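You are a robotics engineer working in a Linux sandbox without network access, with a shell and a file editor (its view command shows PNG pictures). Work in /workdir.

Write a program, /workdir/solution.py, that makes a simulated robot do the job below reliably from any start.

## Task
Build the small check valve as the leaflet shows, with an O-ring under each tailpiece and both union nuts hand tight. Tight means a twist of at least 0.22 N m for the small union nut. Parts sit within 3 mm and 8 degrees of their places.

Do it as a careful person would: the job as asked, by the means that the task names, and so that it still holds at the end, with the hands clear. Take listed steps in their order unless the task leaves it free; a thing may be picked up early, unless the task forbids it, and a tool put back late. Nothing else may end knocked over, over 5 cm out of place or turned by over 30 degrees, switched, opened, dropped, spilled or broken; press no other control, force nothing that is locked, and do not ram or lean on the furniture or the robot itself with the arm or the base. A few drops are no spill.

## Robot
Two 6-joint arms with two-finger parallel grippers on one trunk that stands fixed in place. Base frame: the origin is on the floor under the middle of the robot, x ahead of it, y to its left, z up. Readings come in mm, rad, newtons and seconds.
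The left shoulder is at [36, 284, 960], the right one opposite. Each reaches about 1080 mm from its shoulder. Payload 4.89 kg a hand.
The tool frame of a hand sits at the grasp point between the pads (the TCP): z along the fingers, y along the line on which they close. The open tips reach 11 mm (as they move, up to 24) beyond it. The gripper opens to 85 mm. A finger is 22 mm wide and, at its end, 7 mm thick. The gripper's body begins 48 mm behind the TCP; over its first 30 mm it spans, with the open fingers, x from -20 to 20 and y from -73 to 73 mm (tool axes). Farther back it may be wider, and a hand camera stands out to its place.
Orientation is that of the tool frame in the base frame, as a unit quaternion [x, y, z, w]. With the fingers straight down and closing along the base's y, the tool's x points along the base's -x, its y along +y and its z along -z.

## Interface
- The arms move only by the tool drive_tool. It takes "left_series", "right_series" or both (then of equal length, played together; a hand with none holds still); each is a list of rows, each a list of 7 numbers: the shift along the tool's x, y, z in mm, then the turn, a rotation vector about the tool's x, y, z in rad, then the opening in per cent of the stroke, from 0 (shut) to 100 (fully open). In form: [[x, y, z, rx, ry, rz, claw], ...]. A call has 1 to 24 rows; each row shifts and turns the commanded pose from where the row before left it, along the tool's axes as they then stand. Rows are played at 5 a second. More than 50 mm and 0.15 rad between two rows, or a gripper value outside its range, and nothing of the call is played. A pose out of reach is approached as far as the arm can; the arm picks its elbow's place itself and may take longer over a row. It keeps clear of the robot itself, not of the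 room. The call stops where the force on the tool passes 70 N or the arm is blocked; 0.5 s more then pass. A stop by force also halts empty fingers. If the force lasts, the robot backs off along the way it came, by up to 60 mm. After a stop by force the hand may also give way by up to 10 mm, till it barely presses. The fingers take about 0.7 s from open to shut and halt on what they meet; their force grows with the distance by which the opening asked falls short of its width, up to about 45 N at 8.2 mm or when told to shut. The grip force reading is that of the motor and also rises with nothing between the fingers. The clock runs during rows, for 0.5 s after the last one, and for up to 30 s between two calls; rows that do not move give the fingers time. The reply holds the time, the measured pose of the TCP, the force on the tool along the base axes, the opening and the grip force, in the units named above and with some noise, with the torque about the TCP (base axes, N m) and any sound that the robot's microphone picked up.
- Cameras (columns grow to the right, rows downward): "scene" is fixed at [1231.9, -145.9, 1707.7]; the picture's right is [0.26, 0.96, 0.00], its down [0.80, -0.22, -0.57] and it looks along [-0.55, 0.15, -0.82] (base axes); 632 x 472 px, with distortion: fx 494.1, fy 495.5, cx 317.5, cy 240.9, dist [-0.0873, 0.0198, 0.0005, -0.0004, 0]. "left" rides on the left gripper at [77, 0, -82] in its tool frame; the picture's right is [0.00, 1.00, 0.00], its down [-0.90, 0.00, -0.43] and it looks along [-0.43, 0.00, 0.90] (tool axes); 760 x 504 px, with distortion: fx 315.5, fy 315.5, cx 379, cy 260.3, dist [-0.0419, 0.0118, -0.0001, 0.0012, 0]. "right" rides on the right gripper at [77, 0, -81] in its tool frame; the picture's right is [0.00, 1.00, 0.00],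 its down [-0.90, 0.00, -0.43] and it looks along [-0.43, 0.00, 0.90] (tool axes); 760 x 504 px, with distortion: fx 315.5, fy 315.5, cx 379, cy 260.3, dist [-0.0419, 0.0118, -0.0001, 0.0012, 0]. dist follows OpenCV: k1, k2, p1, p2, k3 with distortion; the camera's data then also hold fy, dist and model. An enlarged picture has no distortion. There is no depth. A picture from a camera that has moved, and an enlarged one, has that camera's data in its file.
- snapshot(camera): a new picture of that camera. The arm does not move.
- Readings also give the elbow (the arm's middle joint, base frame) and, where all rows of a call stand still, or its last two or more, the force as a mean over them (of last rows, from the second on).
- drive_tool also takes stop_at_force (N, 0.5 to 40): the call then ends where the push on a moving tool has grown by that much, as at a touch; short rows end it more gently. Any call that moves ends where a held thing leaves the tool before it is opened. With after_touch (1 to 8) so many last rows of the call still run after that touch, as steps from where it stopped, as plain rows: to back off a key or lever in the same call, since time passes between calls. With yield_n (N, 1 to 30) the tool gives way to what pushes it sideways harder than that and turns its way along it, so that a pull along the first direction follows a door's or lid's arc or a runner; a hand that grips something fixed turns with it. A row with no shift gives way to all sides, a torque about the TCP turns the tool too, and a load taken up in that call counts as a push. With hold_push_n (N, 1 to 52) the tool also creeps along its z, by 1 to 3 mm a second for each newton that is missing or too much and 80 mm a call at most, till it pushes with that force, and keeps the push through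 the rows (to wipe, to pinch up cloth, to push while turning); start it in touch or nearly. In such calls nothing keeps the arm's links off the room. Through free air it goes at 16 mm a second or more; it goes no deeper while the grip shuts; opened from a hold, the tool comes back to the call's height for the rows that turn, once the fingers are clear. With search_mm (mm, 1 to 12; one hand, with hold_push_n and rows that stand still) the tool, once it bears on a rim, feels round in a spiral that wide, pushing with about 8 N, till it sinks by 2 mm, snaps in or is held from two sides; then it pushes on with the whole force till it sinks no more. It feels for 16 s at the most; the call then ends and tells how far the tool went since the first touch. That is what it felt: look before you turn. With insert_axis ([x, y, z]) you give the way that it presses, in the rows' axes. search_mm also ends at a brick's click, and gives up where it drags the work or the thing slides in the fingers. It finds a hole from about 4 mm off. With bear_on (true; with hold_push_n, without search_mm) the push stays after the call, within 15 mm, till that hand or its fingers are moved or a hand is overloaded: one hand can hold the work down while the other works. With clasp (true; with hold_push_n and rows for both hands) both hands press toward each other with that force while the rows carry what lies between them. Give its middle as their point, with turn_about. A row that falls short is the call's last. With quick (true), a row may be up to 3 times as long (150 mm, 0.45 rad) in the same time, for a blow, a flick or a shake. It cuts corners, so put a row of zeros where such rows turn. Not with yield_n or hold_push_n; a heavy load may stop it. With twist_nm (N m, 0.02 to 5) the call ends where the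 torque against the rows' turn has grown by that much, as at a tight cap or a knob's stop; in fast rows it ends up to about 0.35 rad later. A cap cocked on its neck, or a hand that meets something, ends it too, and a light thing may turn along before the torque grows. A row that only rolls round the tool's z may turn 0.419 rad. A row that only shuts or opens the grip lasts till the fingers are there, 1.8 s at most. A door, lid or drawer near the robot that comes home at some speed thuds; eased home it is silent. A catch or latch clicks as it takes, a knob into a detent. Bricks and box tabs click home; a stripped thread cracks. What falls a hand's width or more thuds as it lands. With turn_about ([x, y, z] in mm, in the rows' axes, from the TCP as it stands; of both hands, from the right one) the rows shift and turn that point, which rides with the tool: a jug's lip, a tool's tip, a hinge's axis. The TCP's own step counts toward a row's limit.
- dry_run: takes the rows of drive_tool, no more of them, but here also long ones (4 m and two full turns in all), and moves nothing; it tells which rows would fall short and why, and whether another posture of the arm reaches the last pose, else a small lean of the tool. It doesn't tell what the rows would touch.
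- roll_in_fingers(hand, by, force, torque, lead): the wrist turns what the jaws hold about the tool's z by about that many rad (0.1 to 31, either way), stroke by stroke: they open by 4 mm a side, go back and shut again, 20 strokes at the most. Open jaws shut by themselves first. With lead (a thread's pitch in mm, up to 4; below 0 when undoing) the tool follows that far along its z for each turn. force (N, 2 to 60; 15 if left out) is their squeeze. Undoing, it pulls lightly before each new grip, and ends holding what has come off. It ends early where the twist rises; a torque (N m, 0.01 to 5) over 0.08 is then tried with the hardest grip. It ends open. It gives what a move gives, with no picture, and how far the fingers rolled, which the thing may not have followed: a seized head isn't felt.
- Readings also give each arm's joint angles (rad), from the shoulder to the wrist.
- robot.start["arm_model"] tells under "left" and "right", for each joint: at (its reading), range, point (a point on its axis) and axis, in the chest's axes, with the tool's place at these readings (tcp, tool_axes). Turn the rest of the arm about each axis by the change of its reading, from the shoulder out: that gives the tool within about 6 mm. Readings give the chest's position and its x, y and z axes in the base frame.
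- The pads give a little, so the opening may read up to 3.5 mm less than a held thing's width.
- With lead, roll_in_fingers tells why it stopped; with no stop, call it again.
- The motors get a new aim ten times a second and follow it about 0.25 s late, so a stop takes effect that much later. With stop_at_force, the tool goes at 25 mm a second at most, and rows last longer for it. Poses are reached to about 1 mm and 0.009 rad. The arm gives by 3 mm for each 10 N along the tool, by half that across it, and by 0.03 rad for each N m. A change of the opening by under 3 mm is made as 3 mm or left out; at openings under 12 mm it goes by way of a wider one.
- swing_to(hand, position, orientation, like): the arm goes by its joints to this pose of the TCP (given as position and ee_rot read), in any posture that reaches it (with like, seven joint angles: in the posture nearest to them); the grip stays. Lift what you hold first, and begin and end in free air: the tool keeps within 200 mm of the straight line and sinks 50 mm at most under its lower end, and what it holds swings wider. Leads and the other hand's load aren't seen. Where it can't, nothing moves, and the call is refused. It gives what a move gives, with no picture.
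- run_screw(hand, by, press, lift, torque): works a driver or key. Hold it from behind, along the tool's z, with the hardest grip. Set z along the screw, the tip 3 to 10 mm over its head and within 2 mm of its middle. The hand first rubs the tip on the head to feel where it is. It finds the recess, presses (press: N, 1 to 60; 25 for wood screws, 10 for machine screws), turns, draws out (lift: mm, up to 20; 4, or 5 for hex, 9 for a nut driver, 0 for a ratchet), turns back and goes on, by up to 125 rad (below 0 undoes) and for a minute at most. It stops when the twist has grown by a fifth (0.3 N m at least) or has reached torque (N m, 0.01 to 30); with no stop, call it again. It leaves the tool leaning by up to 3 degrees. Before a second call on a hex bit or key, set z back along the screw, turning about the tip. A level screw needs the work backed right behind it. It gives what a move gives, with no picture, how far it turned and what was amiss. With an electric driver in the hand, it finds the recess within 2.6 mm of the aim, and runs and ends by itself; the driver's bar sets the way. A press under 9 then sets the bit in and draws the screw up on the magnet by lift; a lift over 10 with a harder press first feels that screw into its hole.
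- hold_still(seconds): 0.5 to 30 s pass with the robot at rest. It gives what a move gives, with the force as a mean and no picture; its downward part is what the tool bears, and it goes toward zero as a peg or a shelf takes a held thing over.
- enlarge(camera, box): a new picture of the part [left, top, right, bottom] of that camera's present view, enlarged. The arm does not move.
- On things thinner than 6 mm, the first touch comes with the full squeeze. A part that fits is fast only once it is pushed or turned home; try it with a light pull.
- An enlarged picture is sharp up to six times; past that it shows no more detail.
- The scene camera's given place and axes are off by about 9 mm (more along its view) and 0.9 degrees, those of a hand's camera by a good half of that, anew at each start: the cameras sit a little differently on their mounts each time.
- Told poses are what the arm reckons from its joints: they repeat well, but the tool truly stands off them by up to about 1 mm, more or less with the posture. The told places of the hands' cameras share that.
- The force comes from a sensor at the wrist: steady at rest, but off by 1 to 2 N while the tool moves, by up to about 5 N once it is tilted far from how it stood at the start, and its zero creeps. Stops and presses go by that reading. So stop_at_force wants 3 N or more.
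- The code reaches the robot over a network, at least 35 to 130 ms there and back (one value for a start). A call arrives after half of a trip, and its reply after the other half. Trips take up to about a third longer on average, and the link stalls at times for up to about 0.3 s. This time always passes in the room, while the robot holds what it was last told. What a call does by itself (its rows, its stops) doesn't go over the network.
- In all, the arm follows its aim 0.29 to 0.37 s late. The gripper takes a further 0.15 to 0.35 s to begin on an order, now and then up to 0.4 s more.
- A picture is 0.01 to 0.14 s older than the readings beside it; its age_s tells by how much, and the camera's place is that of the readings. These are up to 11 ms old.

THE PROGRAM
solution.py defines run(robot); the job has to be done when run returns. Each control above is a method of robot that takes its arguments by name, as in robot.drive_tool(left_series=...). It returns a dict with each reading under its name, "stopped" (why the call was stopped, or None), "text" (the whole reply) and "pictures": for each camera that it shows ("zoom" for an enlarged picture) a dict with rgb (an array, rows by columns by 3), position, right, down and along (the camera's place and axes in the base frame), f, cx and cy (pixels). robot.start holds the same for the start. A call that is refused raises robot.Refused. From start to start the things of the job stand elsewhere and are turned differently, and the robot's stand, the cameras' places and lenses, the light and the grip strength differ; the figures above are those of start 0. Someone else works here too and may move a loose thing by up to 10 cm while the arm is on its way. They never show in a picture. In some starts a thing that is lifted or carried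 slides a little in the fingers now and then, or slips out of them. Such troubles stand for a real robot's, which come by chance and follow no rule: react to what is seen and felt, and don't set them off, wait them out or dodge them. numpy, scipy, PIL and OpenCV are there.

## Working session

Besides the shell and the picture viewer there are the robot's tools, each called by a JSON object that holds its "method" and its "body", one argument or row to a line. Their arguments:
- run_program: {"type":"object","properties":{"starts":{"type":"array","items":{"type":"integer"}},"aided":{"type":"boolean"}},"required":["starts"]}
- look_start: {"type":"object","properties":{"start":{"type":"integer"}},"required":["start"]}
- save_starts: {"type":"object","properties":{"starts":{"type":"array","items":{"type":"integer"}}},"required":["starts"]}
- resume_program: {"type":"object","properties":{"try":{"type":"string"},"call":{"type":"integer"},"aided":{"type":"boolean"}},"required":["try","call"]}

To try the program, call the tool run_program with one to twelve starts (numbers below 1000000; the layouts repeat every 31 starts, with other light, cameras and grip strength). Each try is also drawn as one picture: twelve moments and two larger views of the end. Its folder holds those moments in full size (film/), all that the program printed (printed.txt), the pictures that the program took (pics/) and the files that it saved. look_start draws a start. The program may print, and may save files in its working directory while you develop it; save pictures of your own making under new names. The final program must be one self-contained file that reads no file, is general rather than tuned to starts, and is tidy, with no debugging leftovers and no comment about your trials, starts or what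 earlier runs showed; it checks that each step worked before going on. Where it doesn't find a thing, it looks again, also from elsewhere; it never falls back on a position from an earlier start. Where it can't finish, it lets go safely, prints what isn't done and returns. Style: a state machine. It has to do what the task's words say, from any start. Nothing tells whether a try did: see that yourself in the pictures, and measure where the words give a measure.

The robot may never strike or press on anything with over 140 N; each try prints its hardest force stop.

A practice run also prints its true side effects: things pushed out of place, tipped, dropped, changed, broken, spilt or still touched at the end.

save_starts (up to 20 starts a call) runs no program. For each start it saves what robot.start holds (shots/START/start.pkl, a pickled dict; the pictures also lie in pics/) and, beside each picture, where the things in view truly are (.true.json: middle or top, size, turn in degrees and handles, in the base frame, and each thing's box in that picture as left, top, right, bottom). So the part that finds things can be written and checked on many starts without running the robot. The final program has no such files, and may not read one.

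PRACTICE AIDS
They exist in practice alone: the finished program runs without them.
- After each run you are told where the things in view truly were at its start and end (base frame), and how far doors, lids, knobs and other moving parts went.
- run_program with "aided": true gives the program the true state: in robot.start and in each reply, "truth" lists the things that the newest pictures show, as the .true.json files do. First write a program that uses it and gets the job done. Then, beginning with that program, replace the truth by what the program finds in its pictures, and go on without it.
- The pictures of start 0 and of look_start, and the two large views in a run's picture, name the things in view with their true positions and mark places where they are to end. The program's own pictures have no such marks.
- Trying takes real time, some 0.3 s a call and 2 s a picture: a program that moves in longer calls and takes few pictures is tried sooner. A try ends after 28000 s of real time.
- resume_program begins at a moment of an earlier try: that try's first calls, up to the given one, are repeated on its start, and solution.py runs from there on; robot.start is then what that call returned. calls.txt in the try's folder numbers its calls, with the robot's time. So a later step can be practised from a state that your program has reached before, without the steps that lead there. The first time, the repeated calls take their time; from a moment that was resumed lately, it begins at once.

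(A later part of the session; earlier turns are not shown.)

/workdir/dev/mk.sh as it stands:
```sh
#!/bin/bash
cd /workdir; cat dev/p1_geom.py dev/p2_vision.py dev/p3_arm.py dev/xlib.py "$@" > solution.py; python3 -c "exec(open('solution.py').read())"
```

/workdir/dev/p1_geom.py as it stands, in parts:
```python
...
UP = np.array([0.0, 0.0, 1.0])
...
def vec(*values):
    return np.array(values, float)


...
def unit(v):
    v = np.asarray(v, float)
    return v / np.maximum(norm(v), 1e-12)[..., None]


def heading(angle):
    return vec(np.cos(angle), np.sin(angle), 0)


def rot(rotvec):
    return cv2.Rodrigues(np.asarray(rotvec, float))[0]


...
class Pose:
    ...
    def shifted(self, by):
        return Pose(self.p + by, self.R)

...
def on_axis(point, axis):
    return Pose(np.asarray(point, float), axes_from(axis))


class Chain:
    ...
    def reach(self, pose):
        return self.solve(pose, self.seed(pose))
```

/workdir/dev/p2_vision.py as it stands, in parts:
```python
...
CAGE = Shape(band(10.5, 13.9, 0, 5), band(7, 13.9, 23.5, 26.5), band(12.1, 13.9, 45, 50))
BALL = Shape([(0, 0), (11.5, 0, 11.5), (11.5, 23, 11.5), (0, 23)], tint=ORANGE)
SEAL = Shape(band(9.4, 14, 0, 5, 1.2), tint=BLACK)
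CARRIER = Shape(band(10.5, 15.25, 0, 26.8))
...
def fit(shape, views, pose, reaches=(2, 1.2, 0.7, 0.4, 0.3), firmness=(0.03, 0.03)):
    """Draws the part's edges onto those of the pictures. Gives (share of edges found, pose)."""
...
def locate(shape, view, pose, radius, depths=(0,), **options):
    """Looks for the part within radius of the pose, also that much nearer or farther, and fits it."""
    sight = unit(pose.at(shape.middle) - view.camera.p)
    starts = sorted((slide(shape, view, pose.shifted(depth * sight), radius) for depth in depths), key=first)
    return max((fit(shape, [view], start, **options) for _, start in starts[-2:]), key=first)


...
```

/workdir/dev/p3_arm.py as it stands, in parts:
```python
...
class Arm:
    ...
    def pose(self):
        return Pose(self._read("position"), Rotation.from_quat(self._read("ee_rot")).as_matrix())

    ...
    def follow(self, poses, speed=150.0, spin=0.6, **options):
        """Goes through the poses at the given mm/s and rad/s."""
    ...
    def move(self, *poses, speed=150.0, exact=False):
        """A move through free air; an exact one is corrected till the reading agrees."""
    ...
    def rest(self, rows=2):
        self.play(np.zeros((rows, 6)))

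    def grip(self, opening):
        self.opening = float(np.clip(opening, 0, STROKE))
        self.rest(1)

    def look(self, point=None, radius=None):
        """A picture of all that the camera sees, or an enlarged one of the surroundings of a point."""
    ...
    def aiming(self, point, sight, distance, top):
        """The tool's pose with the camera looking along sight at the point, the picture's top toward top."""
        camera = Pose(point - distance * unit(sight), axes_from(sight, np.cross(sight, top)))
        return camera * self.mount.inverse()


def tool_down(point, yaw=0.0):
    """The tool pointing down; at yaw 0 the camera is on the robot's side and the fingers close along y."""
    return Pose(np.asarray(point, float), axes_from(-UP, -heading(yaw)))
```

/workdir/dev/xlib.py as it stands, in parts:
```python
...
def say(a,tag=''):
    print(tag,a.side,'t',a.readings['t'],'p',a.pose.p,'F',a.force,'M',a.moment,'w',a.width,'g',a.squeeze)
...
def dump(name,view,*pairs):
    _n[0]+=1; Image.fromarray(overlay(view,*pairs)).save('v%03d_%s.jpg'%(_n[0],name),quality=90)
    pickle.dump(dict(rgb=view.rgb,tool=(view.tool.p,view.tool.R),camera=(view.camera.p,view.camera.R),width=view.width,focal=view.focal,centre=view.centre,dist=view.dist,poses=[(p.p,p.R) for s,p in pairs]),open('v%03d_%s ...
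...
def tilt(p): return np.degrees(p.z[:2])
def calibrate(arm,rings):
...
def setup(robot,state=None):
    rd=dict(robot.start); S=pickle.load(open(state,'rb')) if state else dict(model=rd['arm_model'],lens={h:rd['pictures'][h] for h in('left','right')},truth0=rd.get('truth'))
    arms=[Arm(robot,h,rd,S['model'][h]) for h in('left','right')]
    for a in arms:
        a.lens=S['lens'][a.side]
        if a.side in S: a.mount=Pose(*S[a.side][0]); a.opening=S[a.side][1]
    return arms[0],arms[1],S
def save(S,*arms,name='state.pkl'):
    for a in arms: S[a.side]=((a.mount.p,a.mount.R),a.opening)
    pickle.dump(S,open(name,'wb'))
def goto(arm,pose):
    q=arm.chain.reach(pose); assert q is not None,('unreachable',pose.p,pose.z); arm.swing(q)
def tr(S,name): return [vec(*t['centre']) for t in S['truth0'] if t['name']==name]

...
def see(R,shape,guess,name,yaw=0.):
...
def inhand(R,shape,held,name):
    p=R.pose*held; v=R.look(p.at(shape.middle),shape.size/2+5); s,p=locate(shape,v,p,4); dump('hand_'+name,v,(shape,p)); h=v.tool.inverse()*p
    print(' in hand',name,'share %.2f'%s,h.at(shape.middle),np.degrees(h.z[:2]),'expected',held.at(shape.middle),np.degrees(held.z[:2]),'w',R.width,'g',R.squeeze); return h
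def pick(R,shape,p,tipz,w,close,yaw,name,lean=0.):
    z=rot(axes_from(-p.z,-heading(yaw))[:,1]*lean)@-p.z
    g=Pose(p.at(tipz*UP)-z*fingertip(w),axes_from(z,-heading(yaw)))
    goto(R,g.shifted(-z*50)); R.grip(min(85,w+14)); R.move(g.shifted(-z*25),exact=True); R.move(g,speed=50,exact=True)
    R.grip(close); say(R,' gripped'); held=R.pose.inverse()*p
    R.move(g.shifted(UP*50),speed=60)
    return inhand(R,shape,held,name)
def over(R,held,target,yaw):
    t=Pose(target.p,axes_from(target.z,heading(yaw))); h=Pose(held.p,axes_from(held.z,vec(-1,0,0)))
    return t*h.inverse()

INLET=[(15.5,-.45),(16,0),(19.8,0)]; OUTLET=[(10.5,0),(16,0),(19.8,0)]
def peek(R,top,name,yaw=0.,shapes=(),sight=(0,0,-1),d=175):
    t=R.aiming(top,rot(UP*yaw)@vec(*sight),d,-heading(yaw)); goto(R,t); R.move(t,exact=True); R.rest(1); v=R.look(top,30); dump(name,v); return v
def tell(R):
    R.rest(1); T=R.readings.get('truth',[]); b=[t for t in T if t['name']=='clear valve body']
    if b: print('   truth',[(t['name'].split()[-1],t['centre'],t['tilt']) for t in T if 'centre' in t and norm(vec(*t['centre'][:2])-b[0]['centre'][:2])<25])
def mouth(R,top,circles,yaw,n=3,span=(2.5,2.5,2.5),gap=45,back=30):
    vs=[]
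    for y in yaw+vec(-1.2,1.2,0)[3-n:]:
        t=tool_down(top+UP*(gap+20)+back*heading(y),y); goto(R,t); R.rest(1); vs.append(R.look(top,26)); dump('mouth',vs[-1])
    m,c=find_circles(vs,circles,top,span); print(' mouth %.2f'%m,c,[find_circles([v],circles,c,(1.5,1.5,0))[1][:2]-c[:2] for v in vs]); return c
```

```bash
cd /workdir; cat dev/p3_arm.py; cat dev/xlib.py; cat dev/e7.py
```

```text
# ---------------------------------------------------------------- one arm

class Blocked(Exception):
    """A move through free air did not go through."""


class Arm:
    """Motion, grip and camera of one hand. Both arms share one dict of readings."""

    def __init__(self, robot, side, readings, model):
        self.robot, self.side, self.readings = robot, side, readings
        self.chain = Chain(model, Pose(vec(*readings["chest position"]), np.array(readings["chest axes"]).T))
        self.mount = CAMERA_MOUNT
        self.opening = min(self.width, STROKE)

    def _read(self, name):
        return np.array(self.readings[f"{self.side}_{name}"], float)

    @property
    def pose(self):
        return Pose(self._read("position"), Rotation.from_quat(self._read("ee_rot")).as_matrix())

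    @property
    def q(self):
        return self._read("joint angles")[Chain.JOINTS]

    @property
    def width(self):
        return float(self._read("width"))

    @property
    def squeeze(self):
        return float(self._read("grasp_force"))

    @property
    def force(self):
        return self._read("force")

    @property
    def moment(self):
        return self._read("moment")

    def play(self, steps, **options):
        """Plays (shift, turn) steps in the tool's axes. Gives why the robot stopped, or None."""
        rows = [[*map(float, step), float(np.clip(100 * self.opening / STROKE, 0, 100))] for step in steps]
        for first in range(0, len(rows), 24):
            reply = self.robot.drive_tool(**{f"{self.side}_series": rows[first:first + 24]}, **options)
            self.readings.update(reply)
            if reply["stopped"]:
                return reply["stopped"]
        return None

    def follow(self, poses, speed=150.0, spin=0.6, **options):
        """Goes through the poses at the given mm/s and rad/s."""
        steps, last = [], self.pose
        for pose in poses:
            count = int(max(norm(pose.p - last.p) / speed, norm(rotvec(last.R.T @ pose.R)) / spin) * 5) + 1
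            for a, b in itertools.pairwise(last.toward(pose, k / count) for k in range(count + 1)):
                steps.append(np.r_[a.local(b.p), rotvec(a.R.T @ b.R)])
            last = pose
        return self.play(steps, **options)

    def move(self, *poses, speed=150.0, exact=False):
        """A move through free air; an exact one is corrected till the reading agrees."""
        stopped = self.follow(poses, speed)
        for _ in range(3 if exact else 0):
            error = self.pose.inverse() * poses[-1]
            if stopped or (norm(error.p) < 0.2 and norm(rotvec(error.R)) < 0.005):
                break
            stopped = self.follow(poses[-1:], speed)
        if stopped or norm(self.pose.p - poses[-1].p) > 8:
            raise Blocked(f"the {self.side} arm was stopped: {stopped}")

    def swing(self, q):
        """Goes to these joint angles along a straight line in joint space."""
        start = self.q
        count = int(abs(q - start).max() / 0.1) + 1
        poses = [self.chain.forward(start + (q - start) * k / count)[0] for k in range(1, count + 1)]
        self.move(*poses, speed=240)

    def rest(self, rows=2):
        self.play(np.zeros((rows, 6)))

    def grip(self, opening):
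        self.opening = float(np.clip(opening, 0, STROKE))
        self.rest(1)

    def look(self, point=None, radius=None):
        """A picture of all that the camera sees, or an enlarged one of the surroundings of a point."""
        if point is None:
            picture = self.robot.snapshot(camera=self.side)["pictures"][self.side]
            self.lens = picture
        else:
            whole = View(self.lens, self.pose, self.mount, self.width)
            half = vec(whole.extent[0] / whole.extent[1], 1) * np.clip(1.1 * radius * whole.scale(point), 42, 245)
            low = np.clip(whole.project(point) - half, 0, whole.extent - 2 * half)
            picture = self.robot.enlarge(camera=self.side, box=[*map(float, low), *map(float, low + 2 * half)])
            picture = picture["pictures"]["zoom"]
        axes = Rotation.from_matrix(np.column_stack([picture[k] for k in ("right", "down", "along")])).as_matrix()
        return View(picture, Pose(self.pose.p, axes @ CAMERA_AXES.T), self.mount, self.width)

    def aiming(self, point, sight, distance, top):
        """The tool's pose with the camera looking along sight at the point, the picture's top toward top."""
        camera = Pose(point - distance * unit(sight), axes_from(sight, np.cross(sight, top)))
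        return camera * self.mount.inverse()


def tool_down(point, yaw=0.0):
    """The tool pointing down; at yaw 0 the camera is on the robot's side and the fingers close along y."""
    return Pose(np.asarray(point, float), axes_from(-UP, -heading(yaw)))

import pickle, time, os
from PIL import Image
np.set_printoptions(precision=2, suppress=True, linewidth=170)
MODEL=None
def truth(r,name): return [t for t in r['truth'] if t['name']==name]
def say(a,tag=''):
    print(tag,a.side,'t',a.readings['t'],'p',a.pose.p,'F',a.force,'M',a.moment,'w',a.width,'g',a.squeeze)
def overlay(view,*pairs):
    im=(255*(view.rgb/255.)**.75).astype('uint8')
    for shape,pose in pairs:
        for u in view.outline(shape,pose,60)[1]: cv2.circle(im,tuple(int(x) for x in np.round(u*16)),16,(0,255,0),-1,cv2.LINE_AA,4)
    return im
_n=[0]
def dump(name,view,*pairs):
    _n[0]+=1; Image.fromarray(overlay(view,*pairs)).save('v%03d_%s.jpg'%(_n[0],name),quality=90)
    pickle.dump(dict(rgb=view.rgb,tool=(view.tool.p,view.tool.R),camera=(view.camera.p,view.camera.R),width=view.width,focal=view.focal,centre=view.centre,dist=view.dist,poses=[(p.p,p.R) for s,p in pairs]),open('v%03d_%s.pkl'%(_n[0],name),'wb'))
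def undump(path):
    d=pickle.load(open(path,'rb')); tool=Pose(*d['tool'])
    v=View(dict(rgb=d['rgb'],f=d['focal'][0],fy=d['focal'][1],cx=d['centre'][0],cy=d['centre'][1],dist=d['dist']),tool,tool.inverse()*Pose(*d['camera']),d['width'])
    return v,[Pose(*p) for p in d['poses']]
def tile(ims,cols,w,path='/tmp/a.png'):
    h=int(w*ims[0].shape[0]/ims[0].shape[1]); out=np.zeros((h*((len(ims)+cols-1)//cols),w*cols,3),'uint8')
    for i,m in enumerate(ims): out[i//cols*h:(i//cols+1)*h,i%cols*w:(i%cols+1)*w]=cv2.resize(m,(w,h),interpolation=cv2.INTER_AREA)
    Image.fromarray(out).save(path)
def tilt(p): return np.degrees(p.z[:2])
def calibrate(arm,rings):
    mid=np.mean([r.p for r in rings],0); seen=[]
    poses=[tool_down(mid+UP*135-25*heading(y),y) for y in (0,1.4,-1.4)]+[arm.aiming(mid,s,d,vec(-1,0,0)) for s,d in(((-.15,0,-1),240),((.75,0,-.65),260))]
    for pose in poses:
        q=arm.chain.reach(pose)
        if q is None: print('skip'); continue
        arm.swing(q); arm.rest(1); v=arm.look(mid,72)
        for i,r in enumerate(rings):
            s,p=locate(O_RING,v,r,14,(-21,-14,-7,0,7,14,21),firmness=(.003,1e3))
            if s>.6: seen.append((v,i,p))
            else: print('ring lost',s)
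    def res(x):
        mount=CAMERA_MOUNT*Pose(x[:3],rot(x[3:6]/200)); out=[x[:6]*.03]
        for v,i,p in seen:
            a=v.camera.local(p.p); b=(v.tool*mount).local(x[6+3*i:9+3*i]); d=b-a; u=unit(a)
            out.append(d-.5*u*(d@u))
        return np.concatenate(out)
    s=least_squares(res,np.r_[np.zeros(6),rings[0].p,rings[1].p]); x=s.x
    print(arm.side,'calib',x[:3],np.degrees(x[3:6]/200),x[6:],'rms',np.sqrt(np.mean(s.fun[6:]**2)),len(seen))
    arm.mount=CAMERA_MOUNT*Pose(x[:3],rot(x[3:6]/200))
    return [on_axis(x[6:9],UP),on_axis(x[9:12],UP)]
def setup(robot,state=None):
    rd=dict(robot.start); S=pickle.load(open(state,'rb')) if state else dict(model=rd['arm_model'],lens={h:rd['pictures'][h] for h in('left','right')},truth0=rd.get('truth'))
    arms=[Arm(robot,h,rd,S['model'][h]) for h in('left','right')]
    for a in arms:
        a.lens=S['lens'][a.side]
        if a.side in S: a.mount=Pose(*S[a.side][0]); a.opening=S[a.side][1]
    return arms[0],arms[1],S
def save(S,*arms,name='state.pkl'):
    for a in arms: S[a.side]=((a.mount.p,a.mount.R),a.opening)
    pickle.dump(S,open(name,'wb'))
def goto(arm,pose):
    q=arm.chain.reach(pose); assert q is not None,('unreachable',pose.p,pose.z); arm.swing(q)
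def tr(S,name): return [vec(*t['centre']) for t in S['truth0'] if t['name']==name]

def loadview(path,mount=CAMERA_MOUNT,width=85):
    import json
    d=json.load(open(path.replace('.png','.json'))); d['rgb']=np.array(Image.open(path).convert('RGB'))
    C=Pose(vec(*d['position']),Rotation.from_matrix(np.column_stack([d[k] for k in('right','down','along')])).as_matrix())
    return View(d,C*CAMERA_MOUNT.inverse(),mount,width)

def see(R,shape,guess,name,yaw=0.):
    mid=guess.at(shape.middle); vs=[]
    for sight in ((0.1,0,-1),(.6,0,-.8)):
        s=rot(UP*yaw)@vec(*sight); pose=R.aiming(mid,s,235,-heading(yaw))
        if R.chain.reach(pose) is None: continue
        goto(R,pose); R.rest(1); vs.append(R.look(mid,shape.size/2+10))
    s,p=locate(shape,vs[0],guess,5,(-3,0,3)); s,p=fit(shape,vs,p)
    print(name,'share %.2f'%s,p.at(shape.middle),tilt(p))
    for v in vs: dump(name,v,(shape,p))
    return p
def inhand(R,shape,held,name):
    p=R.pose*held; v=R.look(p.at(shape.middle),shape.size/2+5); s,p=locate(shape,v,p,4); dump('hand_'+name,v,(shape,p)); h=v.tool.inverse()*p
    print(' in hand',name,'share %.2f'%s,h.at(shape.middle),np.degrees(h.z[:2]),'expected',held.at(shape.middle),np.degrees(held.z[:2]),'w',R.width,'g',R.squeeze); return h
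def pick(R,shape,p,tipz,w,close,yaw,name,lean=0.):
    z=rot(axes_from(-p.z,-heading(yaw))[:,1]*lean)@-p.z
    g=Pose(p.at(tipz*UP)-z*fingertip(w),axes_from(z,-heading(yaw)))
    goto(R,g.shifted(-z*50)); R.grip(min(85,w+14)); R.move(g.shifted(-z*25),exact=True); R.move(g,speed=50,exact=True)
    R.grip(close); say(R,' gripped'); held=R.pose.inverse()*p
    R.move(g.shifted(UP*50),speed=60)
    return inhand(R,shape,held,name)
def over(R,held,target,yaw):
    t=Pose(target.p,axes_from(target.z,heading(yaw))); h=Pose(held.p,axes_from(held.z,vec(-1,0,0)))
    return t*h.inverse()

INLET=[(15.5,-.45),(16,0),(19.8,0)]; OUTLET=[(10.5,0),(16,0),(19.8,0)]
def peek(R,top,name,yaw=0.,shapes=(),sight=(0,0,-1),d=175):
    t=R.aiming(top,rot(UP*yaw)@vec(*sight),d,-heading(yaw)); goto(R,t); R.move(t,exact=True); R.rest(1); v=R.look(top,30); dump(name,v); return v
def tell(R):
    R.rest(1); T=R.readings.get('truth',[]); b=[t for t in T if t['name']=='clear valve body']
    if b: print('   truth',[(t['name'].split()[-1],t['centre'],t['tilt']) for t in T if 'centre' in t and norm(vec(*t['centre'][:2])-b[0]['centre'][:2])<25])
def mouth(R,top,circles,yaw,n=3,span=(2.5,2.5,2.5),gap=45,back=30):
    vs=[]
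    for y in yaw+vec(-1.2,1.2,0)[3-n:]:
        t=tool_down(top+UP*(gap+20)+back*heading(y),y); goto(R,t); R.rest(1); vs.append(R.look(top,26)); dump('mouth',vs[-1])
    m,c=find_circles(vs,circles,top,span); print(' mouth %.2f'%m,c,[find_circles([v],circles,c,(1.5,1.5,0))[1][:2]-c[:2] for v in vs]); return c
def run(robot):
    L,R,S=setup(robot)
    rings=[on_axis(c-UP*1.3,UP) for c in tr(S,'thin o-ring')]
    goto(R,tool_down(vec(400,-400,1130))); A=L; Y=-.5
    S['rings']=[r.p for r in calibrate(A,rings)]
    top=mouth(A,tr(S,'clear valve body')[0]+52*UP,INLET,Y); S['top']=top
    at=lambda z,h,y=Y:over(A,h,on_axis(top+z*UP,UP),y)
    def up(): A.move(A.pose.shifted(UP*(980-A.pose.p[2])))
    up(); p=see(A,CAGE,on_axis(tr(S,'grey ball cage')[0]-25*UP,UP),'cage',Y)
    up(); h=pick(A,CAGE,p,38,28,0,-1.3,'cage'); up()
    goto(A,at(25,h)); h=inhand(A,CAGE,h,'cage'); A.move(at(5,h),exact=True)
    print(A.follow([at(-35,h)],speed=15,stop_at_force=4)); say(A,'cage in'); print((A.pose*h).p-top)
    A.grip(38); print(A.readings['text'].split('chest axes')[1][60:]); up(); peek(A,top,'cage_in',Y); tell(A)
    up(); p=see(A,BALL,on_axis(tr(S,'orange check ball')[0]-11.5*UP,UP),'ball',Y); p=on_axis(p.at(BALL.middle)-11.5*UP,UP)
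    h=pick(A,BALL,p,8,23,0,0,'ball'); h=on_axis(h.at(BALL.middle)+11.5*UP,-UP); up()
    goto(A,at(20,h)); A.move(at(2,h),exact=True)
    print(A.follow([at(-7,h)],speed=15,stop_at_force=4)); say(A,'ball in')
    A.grip(32); up(); peek(A,top,'ball_in',Y); tell(A); up()
    p=see(A,SEAL,on_axis(tr(S,'thick seat seal')[0]-2.5*UP,UP),'seal',Y); S['seal']=(p.p,p.R); up()
    h=pick(A,SEAL,p,1.0,28,25,-1.57,'seal'); up()
    top=mouth(A,top,INLET,Y,span=(1.5,1.5,1))
    goto(A,at(20,h)); h=inhand(A,SEAL,h,'seal'); A.move(at(4,h),exact=True)
    print(A.follow([at(-3,h)],speed=4,stop_at_force=3)); say(A,'seal in'); print((A.pose*h).p-top)
    A.grip(36); up(); peek(A,top,'seal_in',Y); tell(A); up()
    p=see(A,CARRIER,on_axis(tr(S,'white seat carrier')[0]-13.5*UP,UP),'carrier',Y); up()
    h=pick(A,CARRIER,p,16,30.5,0,-.5,'carrier'); up()
    top=mouth(A,top,INLET,Y,span=(1.5,1.5,1))
    goto(A,at(20,h)); h=inhand(A,CARRIER,h,'carrier'); A.move(at(3,h),exact=True)
    print(A.follow([at(-14,h)],speed=6,stop_at_force=4)); say(A,'carrier in'); print((A.pose*h).p-top)
    A.grip(40); up(); peek(A,top,'carrier_in',Y); tell(A); peek(A,top,'carrier_in',Y,sight=(.8,0,-.6),d=220); S['top']=top
    up(); save(S,L,R)
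```

View /workdir/start0/pics/000_scene.png

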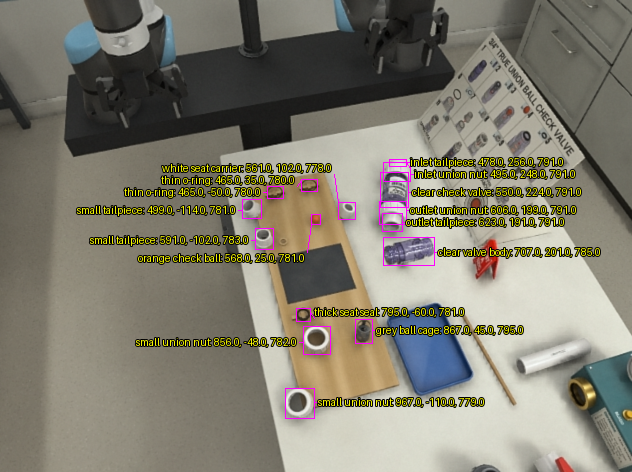

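```bash
cd /workdir; ls runs/010_start4 runs/010_start4/pics | head -80; cat runs/010_start4/calls.txt | cut -c1-150 | tail -20; ls shots/4 shots/4/pics; python3 -c "
import json
d=json.load(open('shots/4/pics/000_scene.true.json'))
for t in (d if isinstance(d,list) else d.get('things',d)): print(t)
"
```

```text
runs/010_start4:
calls.txt
film
film.png
pics
printed.txt
solution.py
v001_mouth.jpg
v001_mouth.pkl
v002_mouth.jpg
v002_mouth.pkl
v003_mouth.jpg
v003_mouth.pkl
v004_cage.jpg
v004_cage.pkl
v005_hand_cage.jpg
v005_hand_cage.pkl
v006_hand_cage.jpg
v006_hand_cage.pkl

runs/010_start4/pics:
000_left.json
000_left.png
000_right.json
000_right.png
000_scene.json
000_scene.png
005_zoom.json
005_zoom.png
009_zoom.json
009_zoom.png
014_zoom.json
014_zoom.png
018_zoom.json
018_zoom.png
022_zoom.json
022_zoom.png
026_zoom.json
026_zoom.png
030_zoom.json
030_zoom.png
034_zoom.json
034_zoom.png
038_zoom.json
038_zoom.png
056_zoom.json
056_zoom.png
059_zoom.json
059_zoom.png
35 59.4 s drive_tool
36 60.3 s drive_tool
37 61.3 s drive_tool
38 62.8 s drive_tool
39 63.7 s drive_tool
40 64.7 s drive_tool
41 65.6 s drive_tool
42 68.0 s drive_tool
43 69.8 s drive_tool
44 69.9 s enlarge
45 71.5 s drive_tool
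46 73.9 s drive_tool
47 74.0 s enlarge
48 75.0 s drive_tool
49 76.0 s drive_tool
50 76.9 s drive_tool
51 77.9 s drive_tool
52 81.4 s drive_tool
53 82.8 s drive_tool
54 84.1 s drive_tool
shots/4:
pics
start.pkl

shots/4/pics:
000_left.json
000_left.png
000_left.true.json
000_right.json
000_right.png
000_right.true.json
000_scene.json
000_scene.png
000_scene.true.json
{'name': 'clear valve body', 'centre': [718.0, 63.0, 823.0], 'size': [49.0, 49.0, 104.0], 'yaw': 77.0, 'tilt': 0, 'foot_top_z': [771.0, 875.0], 'box': [330, 233, 356, 284]}
{'name': 'grey ball cage', 'centre': [746.0, -19.0, 796.0], 'size': [28.0, 28.0, 50.0], 'yaw': -71.0, 'tilt': 0, 'foot_top_z': [771.0, 821.0], 'box': [301, 278, 317, 305]}
{'name': 'orange check ball', 'centre': [589.0, 36.0, 781.0], 'size': [23.0, 23.0, 23.0], 'yaw': -121.0, 'tilt': 0, 'foot_top_z': [770.0, 793.0], 'box': [302, 228, 312, 238]}
{'name': 'thick seat seal', 'centre': [795.0, -10.0, 781.0], 'size': [28.0, 28.0, 5.0], 'yaw': 0.0, 'tilt': 0, 'foot_top_z': [779.0, 784.0], 'box': [316, 308, 330, 322]}
{'name': 'small tailpiece', 'centre': [530.0, 58.0, 783.0], 'size': [40.0, 40.0, 27.0], 'yaw': -92.0, 'tilt': 0, 'foot_top_z': [770.0, 797.0], 'box': [298, 202, 317, 222]}
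{'name': 'small tailpiece', 'centre': [634.0, -66.0, 780.0], 'size': [40.0, 40.0, 27.0], 'yaw': 15.0, 'tilt': 22, 'foot_top_z': [758.0, 802.0], 'box': [258, 252, 280, 274]}
{'name': 'white seat carrier', 'centre': [591.0, 127.0, 783.0], 'size': [31.0, 31.0, 27.0], 'yaw': 164.0, 'tilt': 0, 'foot_top_z': [770.0, 797.0], 'box': [340, 212, 354, 231]}
{'name': 'thin o-ring', 'centre': [465.0, 85.0, 780.0], 'size': [39.0, 38.0, 3.0], 'yaw': 0.0, 'tilt': 0, 'foot_top_z': [779.0, 782.0], 'box': [300, 185, 317, 197]}
{'name': 'small union nut', 'centre': [803.0, 104.0, 782.0], 'size': [52.0, 52.0, 24.0], 'yaw': 1.0, 'tilt': 0, 'foot_top_z': [770.0, 794.0], 'box': [366, 285, 394, 313]}
{'name': 'thin o-ring', 'centre': [465.0, 0.0, 780.0], 'size': [39.0, 38.0, 3.0], 'yaw': 0.0, 'tilt': 0, 'foot_top_z': [779.0, 782.0], 'box': [264, 195, 282, 207]}
{'name': 'small union nut', 'centre': [973.0, -25.0, 782.0], 'size': [52.0, 52.0, 24.0], 'yaw': 95.0, 'tilt': 0, 'foot_top_z': [770.0, 794.0], 'box': [340, 384, 370, 419]}
{'name': 'red desk sign', 'centre': [779.0, 396.0, 807.0], 'size': [50.0, 21.0, 93.0], 'yaw': -16.0, 'tilt': 0, 'foot_top_z': [760.0, 853.0], 'box': [490, 215, 519, 262]}
{'name': 'desk sign back leaf', 'centre': [785.0, 415.0, 807.0], 'moves': 'turns', 'axis': [0.96, -0.27, 0.0], 'pivot': [782.0, 406.0, 840.0], 'now': 0.0, 'shut_open': [-20.0, 0.0], 'box': [510, 215, 520, 260]}
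{'name': 'outlet tailpiece', 'centre': [623.0, 241.0, 791.0], 'size': [49.0, 49.0, 32.0], 'yaw': -114.0, 'tilt': 90, 'foot_top_z': [766.0, 815.0], 'box': [391, 206, 411, 226]}
{'name': 'outlet union nut', 'centre': [606.0, 249.0, 791.0], 'size': [61.0, 61.0, 29.0], 'yaw': 66.0, 'tilt': 90, 'foot_top_z': [760.0, 821.0], 'box': [386, 194, 415, 220]}
{'name': 'valve leaflet', 'centre': [514.0, 500.0, 893.0], 'size': [420.0, 193.0, 265.0], 'yaw': 0.0, 'tilt': 0, 'foot_top_z': [760.0, 1025.0], 'box': [397, 22, 584, 233]}
```

```bash
cd /workdir; python3 - <<'E'
s=open('dev/xlib.py').read()
old=s[s.index("def peek("):s.index("def tell(")]
new='''def peek(R,top,name,yaw=0.,shapes=(),sight=(0,0,-1),d=175,radius=30):
    for dy in (0,1.57,-1.57,2.3,-2.3,3.14):
        t=R.aiming(top,rot(UP*yaw)@vec(*sight),d,-heading(yaw+dy))
        if R.chain.reach(t) is not None: break
    goto(R,t); R.move(t,exact=True); R.rest(1); v=R.look(top,radius); dump(name,v); return v
'''
s=s.replace(old,new)
old=s[s.index("def see("):s.index("def inhand(")]
new='''def see(R,shape,guess,name,yaw=0.,d=235):
    mid=guess.at(shape.middle); vs=[]
    for sight in ((.45,.45,-.8),(.45,-.45,-.8)):
        s=rot(UP*yaw)@vec(*sight); pose=R.aiming(mid,s,d,-unit(s*(1,1,0)))
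        if R.chain.reach(pose) is None: continue
        goto(R,pose); R.rest(1); vs.append(R.look(mid,shape.size/2+10))
    s,p=locate(shape,vs[0],guess,5,(-3,0,3)); s,p=fit(shape,vs,p)
    print(name,'share %.2f'%s,len(vs),p.at(shape.middle),tilt(p),'guess',mid)
    for v in vs: dump(name,v,(shape,p))
    return p
'''
s=s.replace(old,new)
s+='''
class Count:
    def __init__(s,r): s.r=r; s.n=0; s.start=r.start; s.Refused=r.Refused
    def __getattr__(s,k):
        f=getattr(s.r,k)
        def g(**kw):
            s.n+=1; return f(**kw)
        return g
def note(R): print('   text:',R.readings['text'].split('chest axes')[1][60:].strip()[:500])
'''
open('dev/xlib.py','w').write(s)
E
cat > dev/e8.py <<'E'
def run(robot):
    robot=Count(robot); L,R,S=setup(robot)
    def mark(name): A.rest(1); print('== mark',name,robot.n); save(S,L,R,name=name+'.pkl')
    rings=[on_axis(c-UP*1.3,UP) for c in tr(S,'thin o-ring')]
    goto(R,tool_down(vec(400,-400,1130))); A=L; Y=-.5
    S['rings']=[r.p for r in calibrate(A,rings)]
    top=mouth(A,tr(S,'clear valve body')[0]+52*UP,INLET,Y); S['top']=top
    at=lambda z,h,y=Y:over(A,h,on_axis(top+z*UP,UP),y)
    def up(): A.move(A.pose.shifted(UP*(980-A.pose.p[2])))
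    up(); p=see(A,CAGE,on_axis(tr(S,'grey ball cage')[0]-25*UP,UP),'cage',Y)
    up(); h=pick(A,CAGE,p,38,28,0,-1.3,'cage'); up()
    goto(A,at(25,h)); h=inhand(A,CAGE,h,'cage'); A.move(at(5,h),exact=True)
    print(A.follow([at(-35,h)],speed=15,stop_at_force=4)); say(A,'cage in'); print((A.pose*h).p-top)
    A.grip(38); note(A); up(); peek(A,top,'cage_in',Y); tell(A); up(); mark('cage')
    p=see(A,BALL,on_axis(tr(S,'orange check ball')[0]-11.5*UP,UP),'ball',Y); p=on_axis(p.at(BALL.middle)-11.5*UP,UP)
    h=pick(A,BALL,p,8,23,0,0,'ball'); h=on_axis(h.at(BALL.middle)+11.5*UP,-UP); up()
    goto(A,at(20,h)); A.move(at(2,h),exact=True)
    print(A.follow([at(-7,h)],speed=15,stop_at_force=4)); say(A,'ball in')
    A.grip(32); note(A); up(); peek(A,top,'ball_in',Y); tell(A); up(); mark('ball')
    p=see(A,SEAL,on_axis(tr(S,'thick seat seal')[0]-2.5*UP,UP),'seal',Y); S['seal']=(p.p,p.R); up()
    h=pick(A,SEAL,p,1.0,28,25,-1.57,'seal'); up()
    top=mouth(A,top,INLET,Y,span=(1.5,1.5,1))
    goto(A,at(20,h)); h=inhand(A,SEAL,h,'seal'); A.move(at(4,h),exact=True)
    print(A.follow([at(-3,h)],speed=4,stop_at_force=3)); say(A,'seal in'); print((A.pose*h).p-top)
    A.grip(36); note(A); up(); peek(A,top,'seal_in',Y); tell(A); up(); mark('seal')
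    p=see(A,CARRIER,on_axis(tr(S,'white seat carrier')[0]-13.5*UP,UP),'carrier',Y); up()
    h=pick(A,CARRIER,p,16,30.5,0,-.5,'carrier'); up()
    top=mouth(A,top,INLET,Y,span=(1.5,1.5,1))
    goto(A,at(20,h)); h=inhand(A,CARRIER,h,'carrier'); A.move(at(3,h),exact=True)
    print(A.follow([at(-14,h)],speed=6,stop_at_force=4)); say(A,'carrier in'); print((A.pose*h).p-top)
    A.grip(40); note(A); up(); peek(A,top,'carrier_in',Y); tell(A); peek(A,top,'carrier_in',Y,sight=(.8,0,-.6),d=220); S['top']=top
    up(); mark('carrier')
E
dev/mk.sh dev/e8.py
```

```text
(no output)
```

{"method": "run_program", "body": {
  "starts": [4],
  "aided": true
}}

```text
start 4: the program ran to its end; ended at 292 s after 211 calls; force stops 0; side effects: none; picture: runs/011_start4/film.png
truly, at the start (base frame, mm): clear valve body middle [718.0, 63.0, 823.0], turned 77.0 degrees; grey ball cage middle [746.0, -19.0, 796.0], turned -71.0 degrees; orange check ball middle [589.0, 36.0, 781.0], turned -121.0 degrees; thick seat seal middle [795.0, -10.0, 781.0], turned 0.0 degrees; small tailpiece middle [530.0, 58.0, 783.0], turned -92.0 degrees; small tailpiece middle [634.0, -66.0, 780.0], turned 15.0 degrees; white seat carrier middle [591.0, 127.0, 783.0], turned 164.0 degrees; thin o-ring middle [465.0, 85.0, 780.0], turned 0.0 degrees; small union nut middle [803.0, 104.0, 782.0], turned 1.0 degrees; thin o-ring middle [465.0, 0.0, 780.0], turned 0.0 degrees; small union nut middle [973.0, -25.0, 782.0], turned 95.0 degrees; red desk sign middle [779.0, 396.0, 807.0], turned -16.0 degrees; desk sign back leaf middle [785.0, 415.0, 807.0], turned to 0.0 degrees (shut -20.0, open 0.0); outlet tailpiece middle [623.0, 241.0, 791.0], turned -114.0 degrees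; outlet union nut middle [606.0, 249.0, 791.0], turned 66.0 degrees; valve leaflet middle [514.0, 500.0, 893.0], turned 0.0 degrees
truly, at the end (base frame, mm): clear valve body middle [717.0, 63.0, 823.0], turned 77.0 degrees; grey ball cage middle [717.0, 63.0, 818.0], turned -21.0 degrees; orange check ball middle [717.0, 63.0, 830.0], turned -149.0 degrees; thick seat seal middle [719.0, 63.0, 848.0], turned 90.0 degrees; small tailpiece middle [530.0, 58.0, 783.0], turned -92.0 degrees; small tailpiece middle [634.0, -66.0, 780.0], turned 15.0 degrees; white seat carrier middle [720.0, 63.0, 884.0], turned 166.0 degrees; thin o-ring middle [465.0, 85.0, 780.0], turned 0.0 degrees; small union nut middle [803.0, 104.0, 782.0], turned 1.0 degrees; thin o-ring middle [465.0, 0.0, 780.0], turned 0.0 degrees; small union nut middle [973.0, -25.0, 782.0], turned 95.0 degrees; plywood valve board middle [700.0, 40.0, 769.0], turned 0.0 degrees; outlet tailpiece middle [623.0, 241.0, 791.0], turned -114.0 degrees; outlet union nut middle [606.0, 249.0, 791.0], turned 66.0 degrees; clear check valve middle [550.0, 274.0, 791.0], turned 66.0 degrees; inlet union nut middle [495.0, 298.0, 791.0], turned -114.0 degrees
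truly, parts that move: desk sign back leaf turns from -20 (shut) to 0 (open) degrees: 0 at the start, 0 to 0 on the way, 0 at the end
.01  0.02] w 27.5 g 38.8
[  0.07  -0.42 -35.72]
   text: 
   truth [('body', [717.0, 63.0, 823.0], 0), ('cage', [717.0, 63.0, 818.0], 0)]
== mark cage 67
ball share 0.70 2 [588.66  35.53 780.99] [-0.07 -2.71] guess [589.  36. 781.]
 gripped left t 125.1 p [588.9  34.8 801.1] F [-0.2  0.4 -0.4] M [-0.05 -0.02  0.  ] w 22.7 g 38.7
 in hand ball share 0.79 [-1.43 -0.   22.83] [0.95 2.48] expected [ 0.24  0.69 20.11] [0.   0.11] w 22.7 g 38.8
None
ball in left t 136.5 p [717.2  63.5 902.8] F [-0.2  0.5  0.5] M [-0.07 -0.02  0.01] w 22.7 g 38.8
   text: 
   truth [('body', [717.0, 63.0, 823.0], 0), ('cage', [717.0, 63.0, 818.0], 0), ('ball', [717.0, 63.0, 830.0], 19)]
== mark ball 105
seal share 0.71 2 [797.59  -9.39 777.5 ] [-0.37 -0.02] guess [795. -10. 781.]
 gripped left t 174.8 p [797.8  -9.8 800.1] F [-0.1  0.6 -0.2] M [-0.08 -0.01  0.01] w 25.6 g 1.3
 in hand seal share 0.72 [-7.94  0.   30.26] [4.01 2.03] expected [ 0.48 -0.39 22.6 ] [-0.18  0.12] w 25.6 g 0.6
 mouth 0.97 [717.25  63.   874.9 ] [array([0., 0.]), array([0.25, 0.6 ]), array([ 0.55, -0.2 ])]
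 in hand seal share 0.76 [-7.63  0.01 29.84] [3.76 1.93] expected [-7.94  0.   30.26] [4.01 2.03] w 25.6 g 1.3
None
seal in left t 200.3 p [712.2  64.  904.9] F [-0.4  0.2 -0.2] M [-0.01 -0.04  0.  ] w 25.6 g 1.3
[ 0.45 -0.79 -2.76]
   text: 
   truth [('body', [717.0, 63.0, 823.0], 0), ('cage', [717.0, 63.0, 819.0], 0), ('ball', [717.0, 63.0, 830.0], 18), ('seal', [719.0, 63.0, 848.0], 152)]
== mark seal 154
carrier share 0.60 2 [594.06 127.98 778.8 ] [-0.7  -0.12] guess [591.  127.  782.9]
 gripped left t 239.1 p [593.9 128.2 804.3] F [ 0.2 -0.2  0. ] M [0.05 0.02 0.  ] w 30.4 g 38.7
 in hand carrier share 0.95 [-0.02 -0.04 24.91] [0.34 0.29] expected [-0.08 -0.31 25.5 ] [0.2 0. ] w 30.4 g 38.7
 mouth 0.99 [717.4   62.8  875.35] [array([-0.35,  0.  ]), array([0. , 0.8]), array([0.05, 0.05])]
 in hand carrier share 0.94 [-0.12 -0.01 25.01] [0.41 0.21] expected [-0.02 -0.04 24.91] [0.34 0.29] w 30.4 g 38.8
stopped in row 10 (left hand): the force on the tool changed by as much as was asked; the commanded pose now lies on the row's line, as far along as the tool got
carrier in left t 266.1 p [716.8  63.  909.6] F [-0.5 -0.2  1.1] M [ 0.07 -0.05  0.01] w 30.4 g 38.8
[-0.62  0.25 -4.16]
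   text: 
   truth [('body', [717.0, 63.0, 823.0], 0), ('cage', [717.0, 63.0, 818.0], 0), ('ball', [717.0, 63.0, 830.0], 18), ('seal', [719.0, 63.0, 848.0], 151), ('carrier', [720.0, 63.0, 884.0], 23)]
== mark carrier 211
```

```bash
cd /workdir; head -20 runs/011_start4/printed.txt; ls runs/011_start4/*.jpg | xargs -n1 basename | tr '\n' ' '; cat dev/mont.py
```

```text
left calib [-0.34  0.23 -2.77] [0.15 0.24 0.17] [464.63  84.21 778.79 464.49   0.35 778.95] rms 0.06507614347569776 10
 mouth 1.00 [718.25  62.8  875.6 ] [array([-0.6, -0.1]), array([-0.1,  0. ]), array([0.1, 0. ])]
cage share 0.57 2 [748.25 -18.31 793.19] [-0.44 -0.24] guess [746. -19. 796.]
 gripped left t 72.7 p [747.8 -19.4 830.6] F [-0.1 -0.2  0.2] M [ 0.05 -0.01  0.  ] w 27.5 g 38.6
 in hand cage share 0.82 [-1.23 -0.36 37.68] [0.43 0.97] expected [ 0.87  0.4  37.41] [-0.02  0.02] w 27.5 g 39.1
 in hand cage share 0.82 [-1.26 -0.36 37.71] [0.45 0.96] expected [-1.23 -0.36 37.68] [0.43 0.97] w 27.5 g 38.7
None
cage in left t 86.0 p [717.2  62.4 902.6] F [ 0.3  0.  -0.2] M [-0.01  0.01  0.02] w 27.5 g 38.8
[  0.07  -0.42 -35.72]
   text: 
   truth [('body', [717.0, 63.0, 823.0], 0), ('cage', [717.0, 63.0, 818.0], 0)]
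== mark cage 67
ball share 0.70 2 [588.66  35.53 780.99] [-0.07 -2.71] guess [589.  36. 781.]
 gripped left t 125.1 p [588.9  34.8 801.1] F [-0.2  0.4 -0.4] M [-0.05 -0.02  0.  ] w 22.7 g 38.7
 in hand ball share 0.79 [-1.43 -0.   22.83] [0.95 2.48] expected [ 0.24  0.69 20.11] [0.   0.11] w 22.7 g 38.8
None
ball in left t 136.5 p [717.2  63.5 902.8] F [-0.2  0.5  0.5] M [-0.07 -0.02  0.01] w 22.7 g 38.8
   text: 
   truth [('body', [717.0, 63.0, 823.0], 0), ('cage', [717.0, 63.0, 818.0], 0), ('ball', [717.0, 63.0, 830.0], 19)]
== mark ball 105
v001_mouth.jpg v002_mouth.jpg v003_mouth.jpg v004_cage.jpg v005_cage.jpg v006_hand_cage.jpg v007_hand_cage.jpg v008_cage_in.jpg v009_ball.jpg v010_ball.jpg v011_hand_ball.jpg v012_ball_in.jpg v013_seal.jpg v014_seal.jpg v015_hand_seal.jpg v016_mouth.jpg v017_mouth.jpg v018_mouth.jpg v019_hand_seal.jpg v020_seal_in.jpg v021_carrier.jpg v022_carrier.jpg v023_hand_carrier.jpg v024_mouth.jpg v025_mouth.jpg v026_mouth.jpg v027_hand_carrier.jpg v028_carrier_in.jpg v029_carrier_in.jpg import sys,glob
from PIL import Image, ImageDraw
# usage: mont.py out cols width files...
out,cols,w=sys.argv[1],int(sys.argv[2]),int(sys.argv[3]); f=sys.argv[4:]
ims=[Image.open(p).convert('RGB') for p in f]
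h=int(w*ims[0].height/ims[0].width)
im=Image.new('RGB',(w*cols,h*((len(f)+cols-1)//cols)))
for i,(p,n) in enumerate(zip(ims,f)):
    p=p.resize((w,h),Image.LANCZOS); ImageDraw.Draw(p).text((4,4),n.split('/')[-1],fill=(255,255,0)); im.paste(p,((i%cols)*w,(i//cols)*h))
im.save(out)
```

```bash
cd /workdir/runs/011_start4; python3 ../../dev/mont.py /tmp/a.png 4 400 v004* v005* v008* v012* v013* v014* v015* v020* v021* v022* v028* v029*
```

```text
Traceback (most recent call last):
  File "/workdir/runs/011_start4/../../dev/mont.py", line 5, in <module>
    ims=[Image.open(p).convert('RGB') for p in f]
         ~~~~~~~~~~^^^
PIL.UnidentifiedImageError: cannot identify image file 'v004_cage.pkl'
```

View /tmp/a.png

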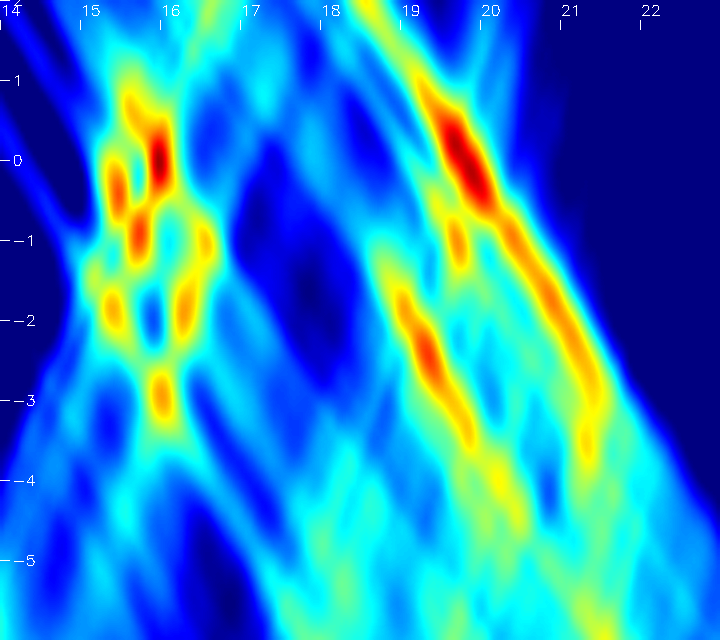

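```bash
cd /workdir; cat > dev/mv.sh <<'E'
#!/bin/bash
# mv.sh run cols width numbers...
d=$(ls -d /workdir/runs/$1*); c=$2; w=$3; shift 3; f=""
for n in "$@"; do f="$f $(ls $d/v$(printf %03d $n)_*.jpg)"; done
rm -f /tmp/a.png; python3 /workdir/dev/mont.py /tmp/a.png $c $w $f
E
chmod +x dev/mv.sh; dev/mv.sh 011 4 400 4 5 8 12 13 14 15 20 21 22 28 29
```

```text
(no output)
```

View /tmp/a.png

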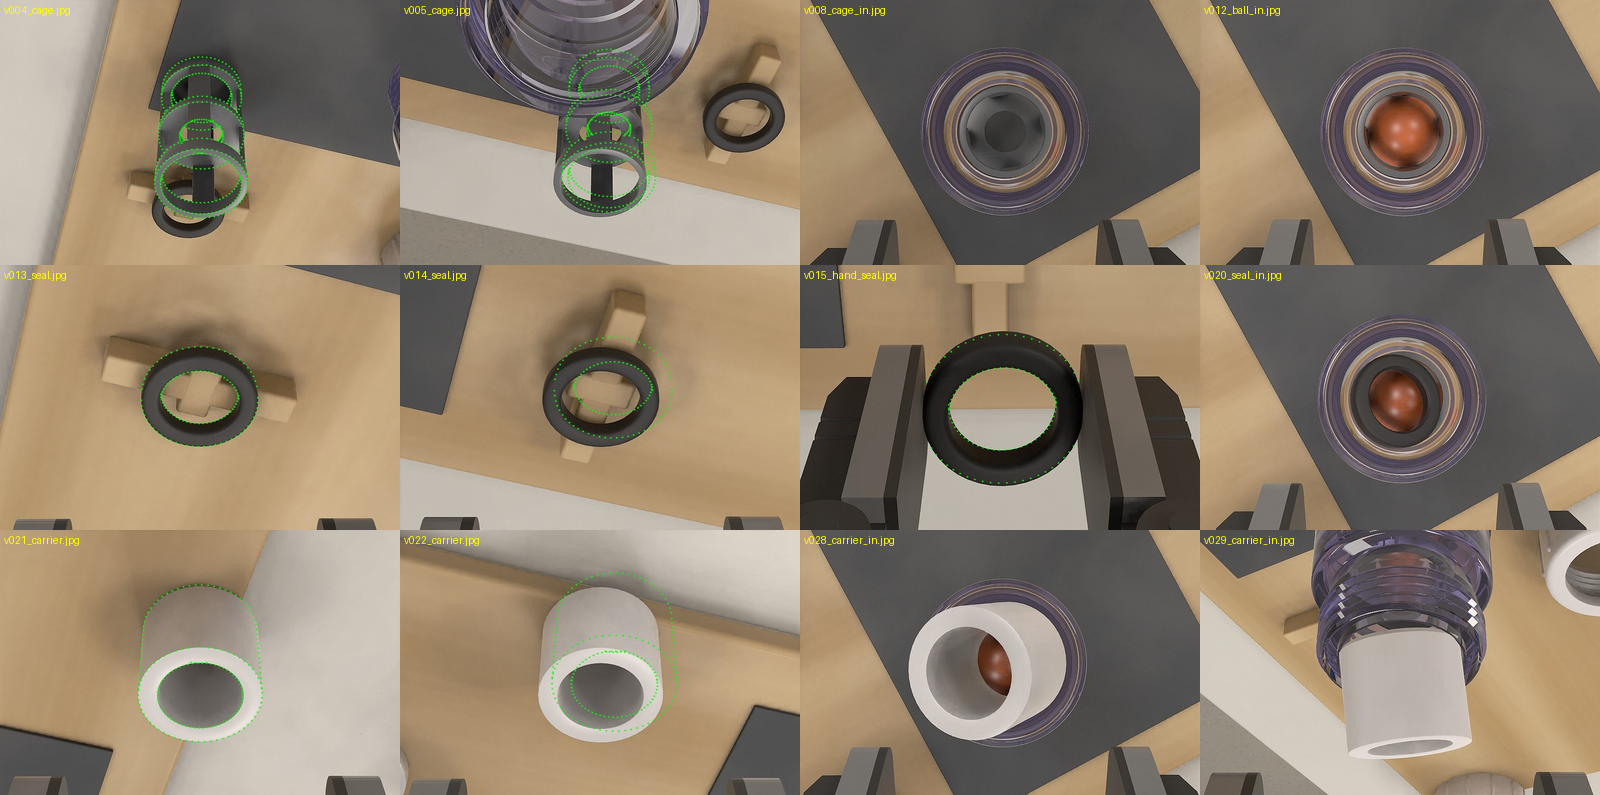

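```bash
cd /workdir; cat dev/lib.py; python3 - <<'E'
import json,glob
for n in [0,1,3,4,5,6,7,8,9,10,11,12,13,14,15]:
    try: d=json.load(open(f'shots/{n}/pics/000_scene.true.json'))
    except Exception as e: print(n,e); continue
    T=d if isinstance(d,list) else d.get('things',d)
    c=json.load(open(f'shots/{n}/pics/000_left.json'))
    print(n,[(t['name'].split()[-1][:4],*[int(x) for x in t['size']]) for t in T if t['name'] in('thin o-ring','thick seat seal','white seat carrier','grey ball cage')],c['f'],c.get('fy'))
E
cat runs/011_start4/pics/005_zoom.json; cat runs/011_start4/pics/000_left.json
```

```text
for _f in ('p1_geom','p2_vision','p3_arm','xlib'): exec(open('/workdir/dev/%s.py'%_f).read())
0 [('cage', 28, 28, 50), ('seal', 28, 28, 5), ('carr', 31, 31, 27), ('o-ri', 39, 38, 3), ('o-ri', 39, 38, 3)] 315.5 315.5
1 [('cage', 28, 28, 50), ('seal', 28, 28, 5), ('carr', 31, 31, 27), ('o-ri', 39, 38, 3), ('o-ri', 39, 38, 3)] 315.5 315.5
3 [('cage', 28, 28, 50), ('seal', 28, 28, 5), ('carr', 31, 31, 27), ('o-ri', 39, 38, 3), ('o-ri', 39, 38, 3)] 315.5 315.5
4 [('cage', 28, 28, 50), ('seal', 28, 28, 5), ('carr', 31, 31, 27), ('o-ri', 39, 38, 3), ('o-ri', 39, 38, 3)] 315.5 315.5
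5 [('cage', 28, 28, 50), ('seal', 28, 28, 5), ('carr', 31, 31, 27), ('o-ri', 39, 38, 3), ('o-ri', 39, 38, 3)] 315.5 315.5
6 [('cage', 28, 28, 50), ('seal', 28, 28, 5), ('carr', 31, 31, 27), ('o-ri', 39, 38, 3), ('o-ri', 39, 38, 3)] 315.5 315.5
7 [('cage', 28, 28, 50), ('seal', 28, 28, 5), ('carr', 31, 31, 27), ('o-ri', 39, 38, 3), ('o-ri', 39, 38, 3)] 315.5 315.5
8 [('cage', 28, 28, 50), ('seal', 28, 28, 5), ('carr', 31, 31, 27), ('o-ri', 39, 38, 3), ('o-ri', 39, 38, 3)] 315.5 315.5
9 [('cage', 28, 28, 50), ('seal', 28, 28, 5), ('carr', 31, 31, 27), ('o-ri', 39, 38, 3), ('o-ri', 39, 38, 3)] 315.5 315.5
10 [('cage', 28, 28, 50), ('seal', 28, 28, 5), ('carr', 31, 31, 27), ('o-ri', 39, 38, 3), ('o-ri', 39, 38, 3)] 315.5 315.5
11 [('cage', 28, 28, 50), ('seal', 28, 28, 5), ('carr', 31, 31, 27), ('o-ri', 39, 38, 3), ('o-ri', 39, 38, 3)] 315.5 315.5
12 [('cage', 28, 28, 50), ('seal', 28, 28, 5), ('carr', 31, 31, 27), ('o-ri', 39, 38, 3), ('o-ri', 39, 38, 3)] 315.5 315.5
13 [('cage', 28, 28, 50), ('seal', 28, 28, 5), ('carr', 31, 31, 27), ('o-ri', 39, 38, 3), ('o-ri', 39, 38, 3)] 315.5 315.5
14 [('cage', 28, 28, 50), ('seal', 28, 28, 5), ('carr', 31, 31, 27), ('o-ri', 39, 38, 3), ('o-ri', 39, 38, 3)] 315.5 315.5
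15 [('cage', 28, 28, 50), ('seal', 28, 28, 5), ('carr', 31, 31, 27), ('o-ri', 39, 38, 3), ('o-ri', 39, 38, 3)] 315.5 315.5
{"position": [363.5, 43.1, 995.3], "right": [0.0, 1.0, -0.0017], "down": [0.9035, 0.0007, 0.4287], "along": [0.4287, -0.0016, -0.9035], "f": 750.8, "cx": 382.0, "cy": 257.2, "age_s": 0.034}{"position": [599.4, 352.1, 1152.8], "right": [0.0001, 1.0, -0.0016], "down": [0.9034, 0.0007, 0.4289], "along": [0.4289, -0.0015, -0.9034], "f": 315.5, "cx": 379.0, "cy": 260.3, "fy": 315.5, "dist": [-0.0419, 0.0118, -0.0001, 0.0012, 0], "model": "radial", "age_s": 0.036}
```

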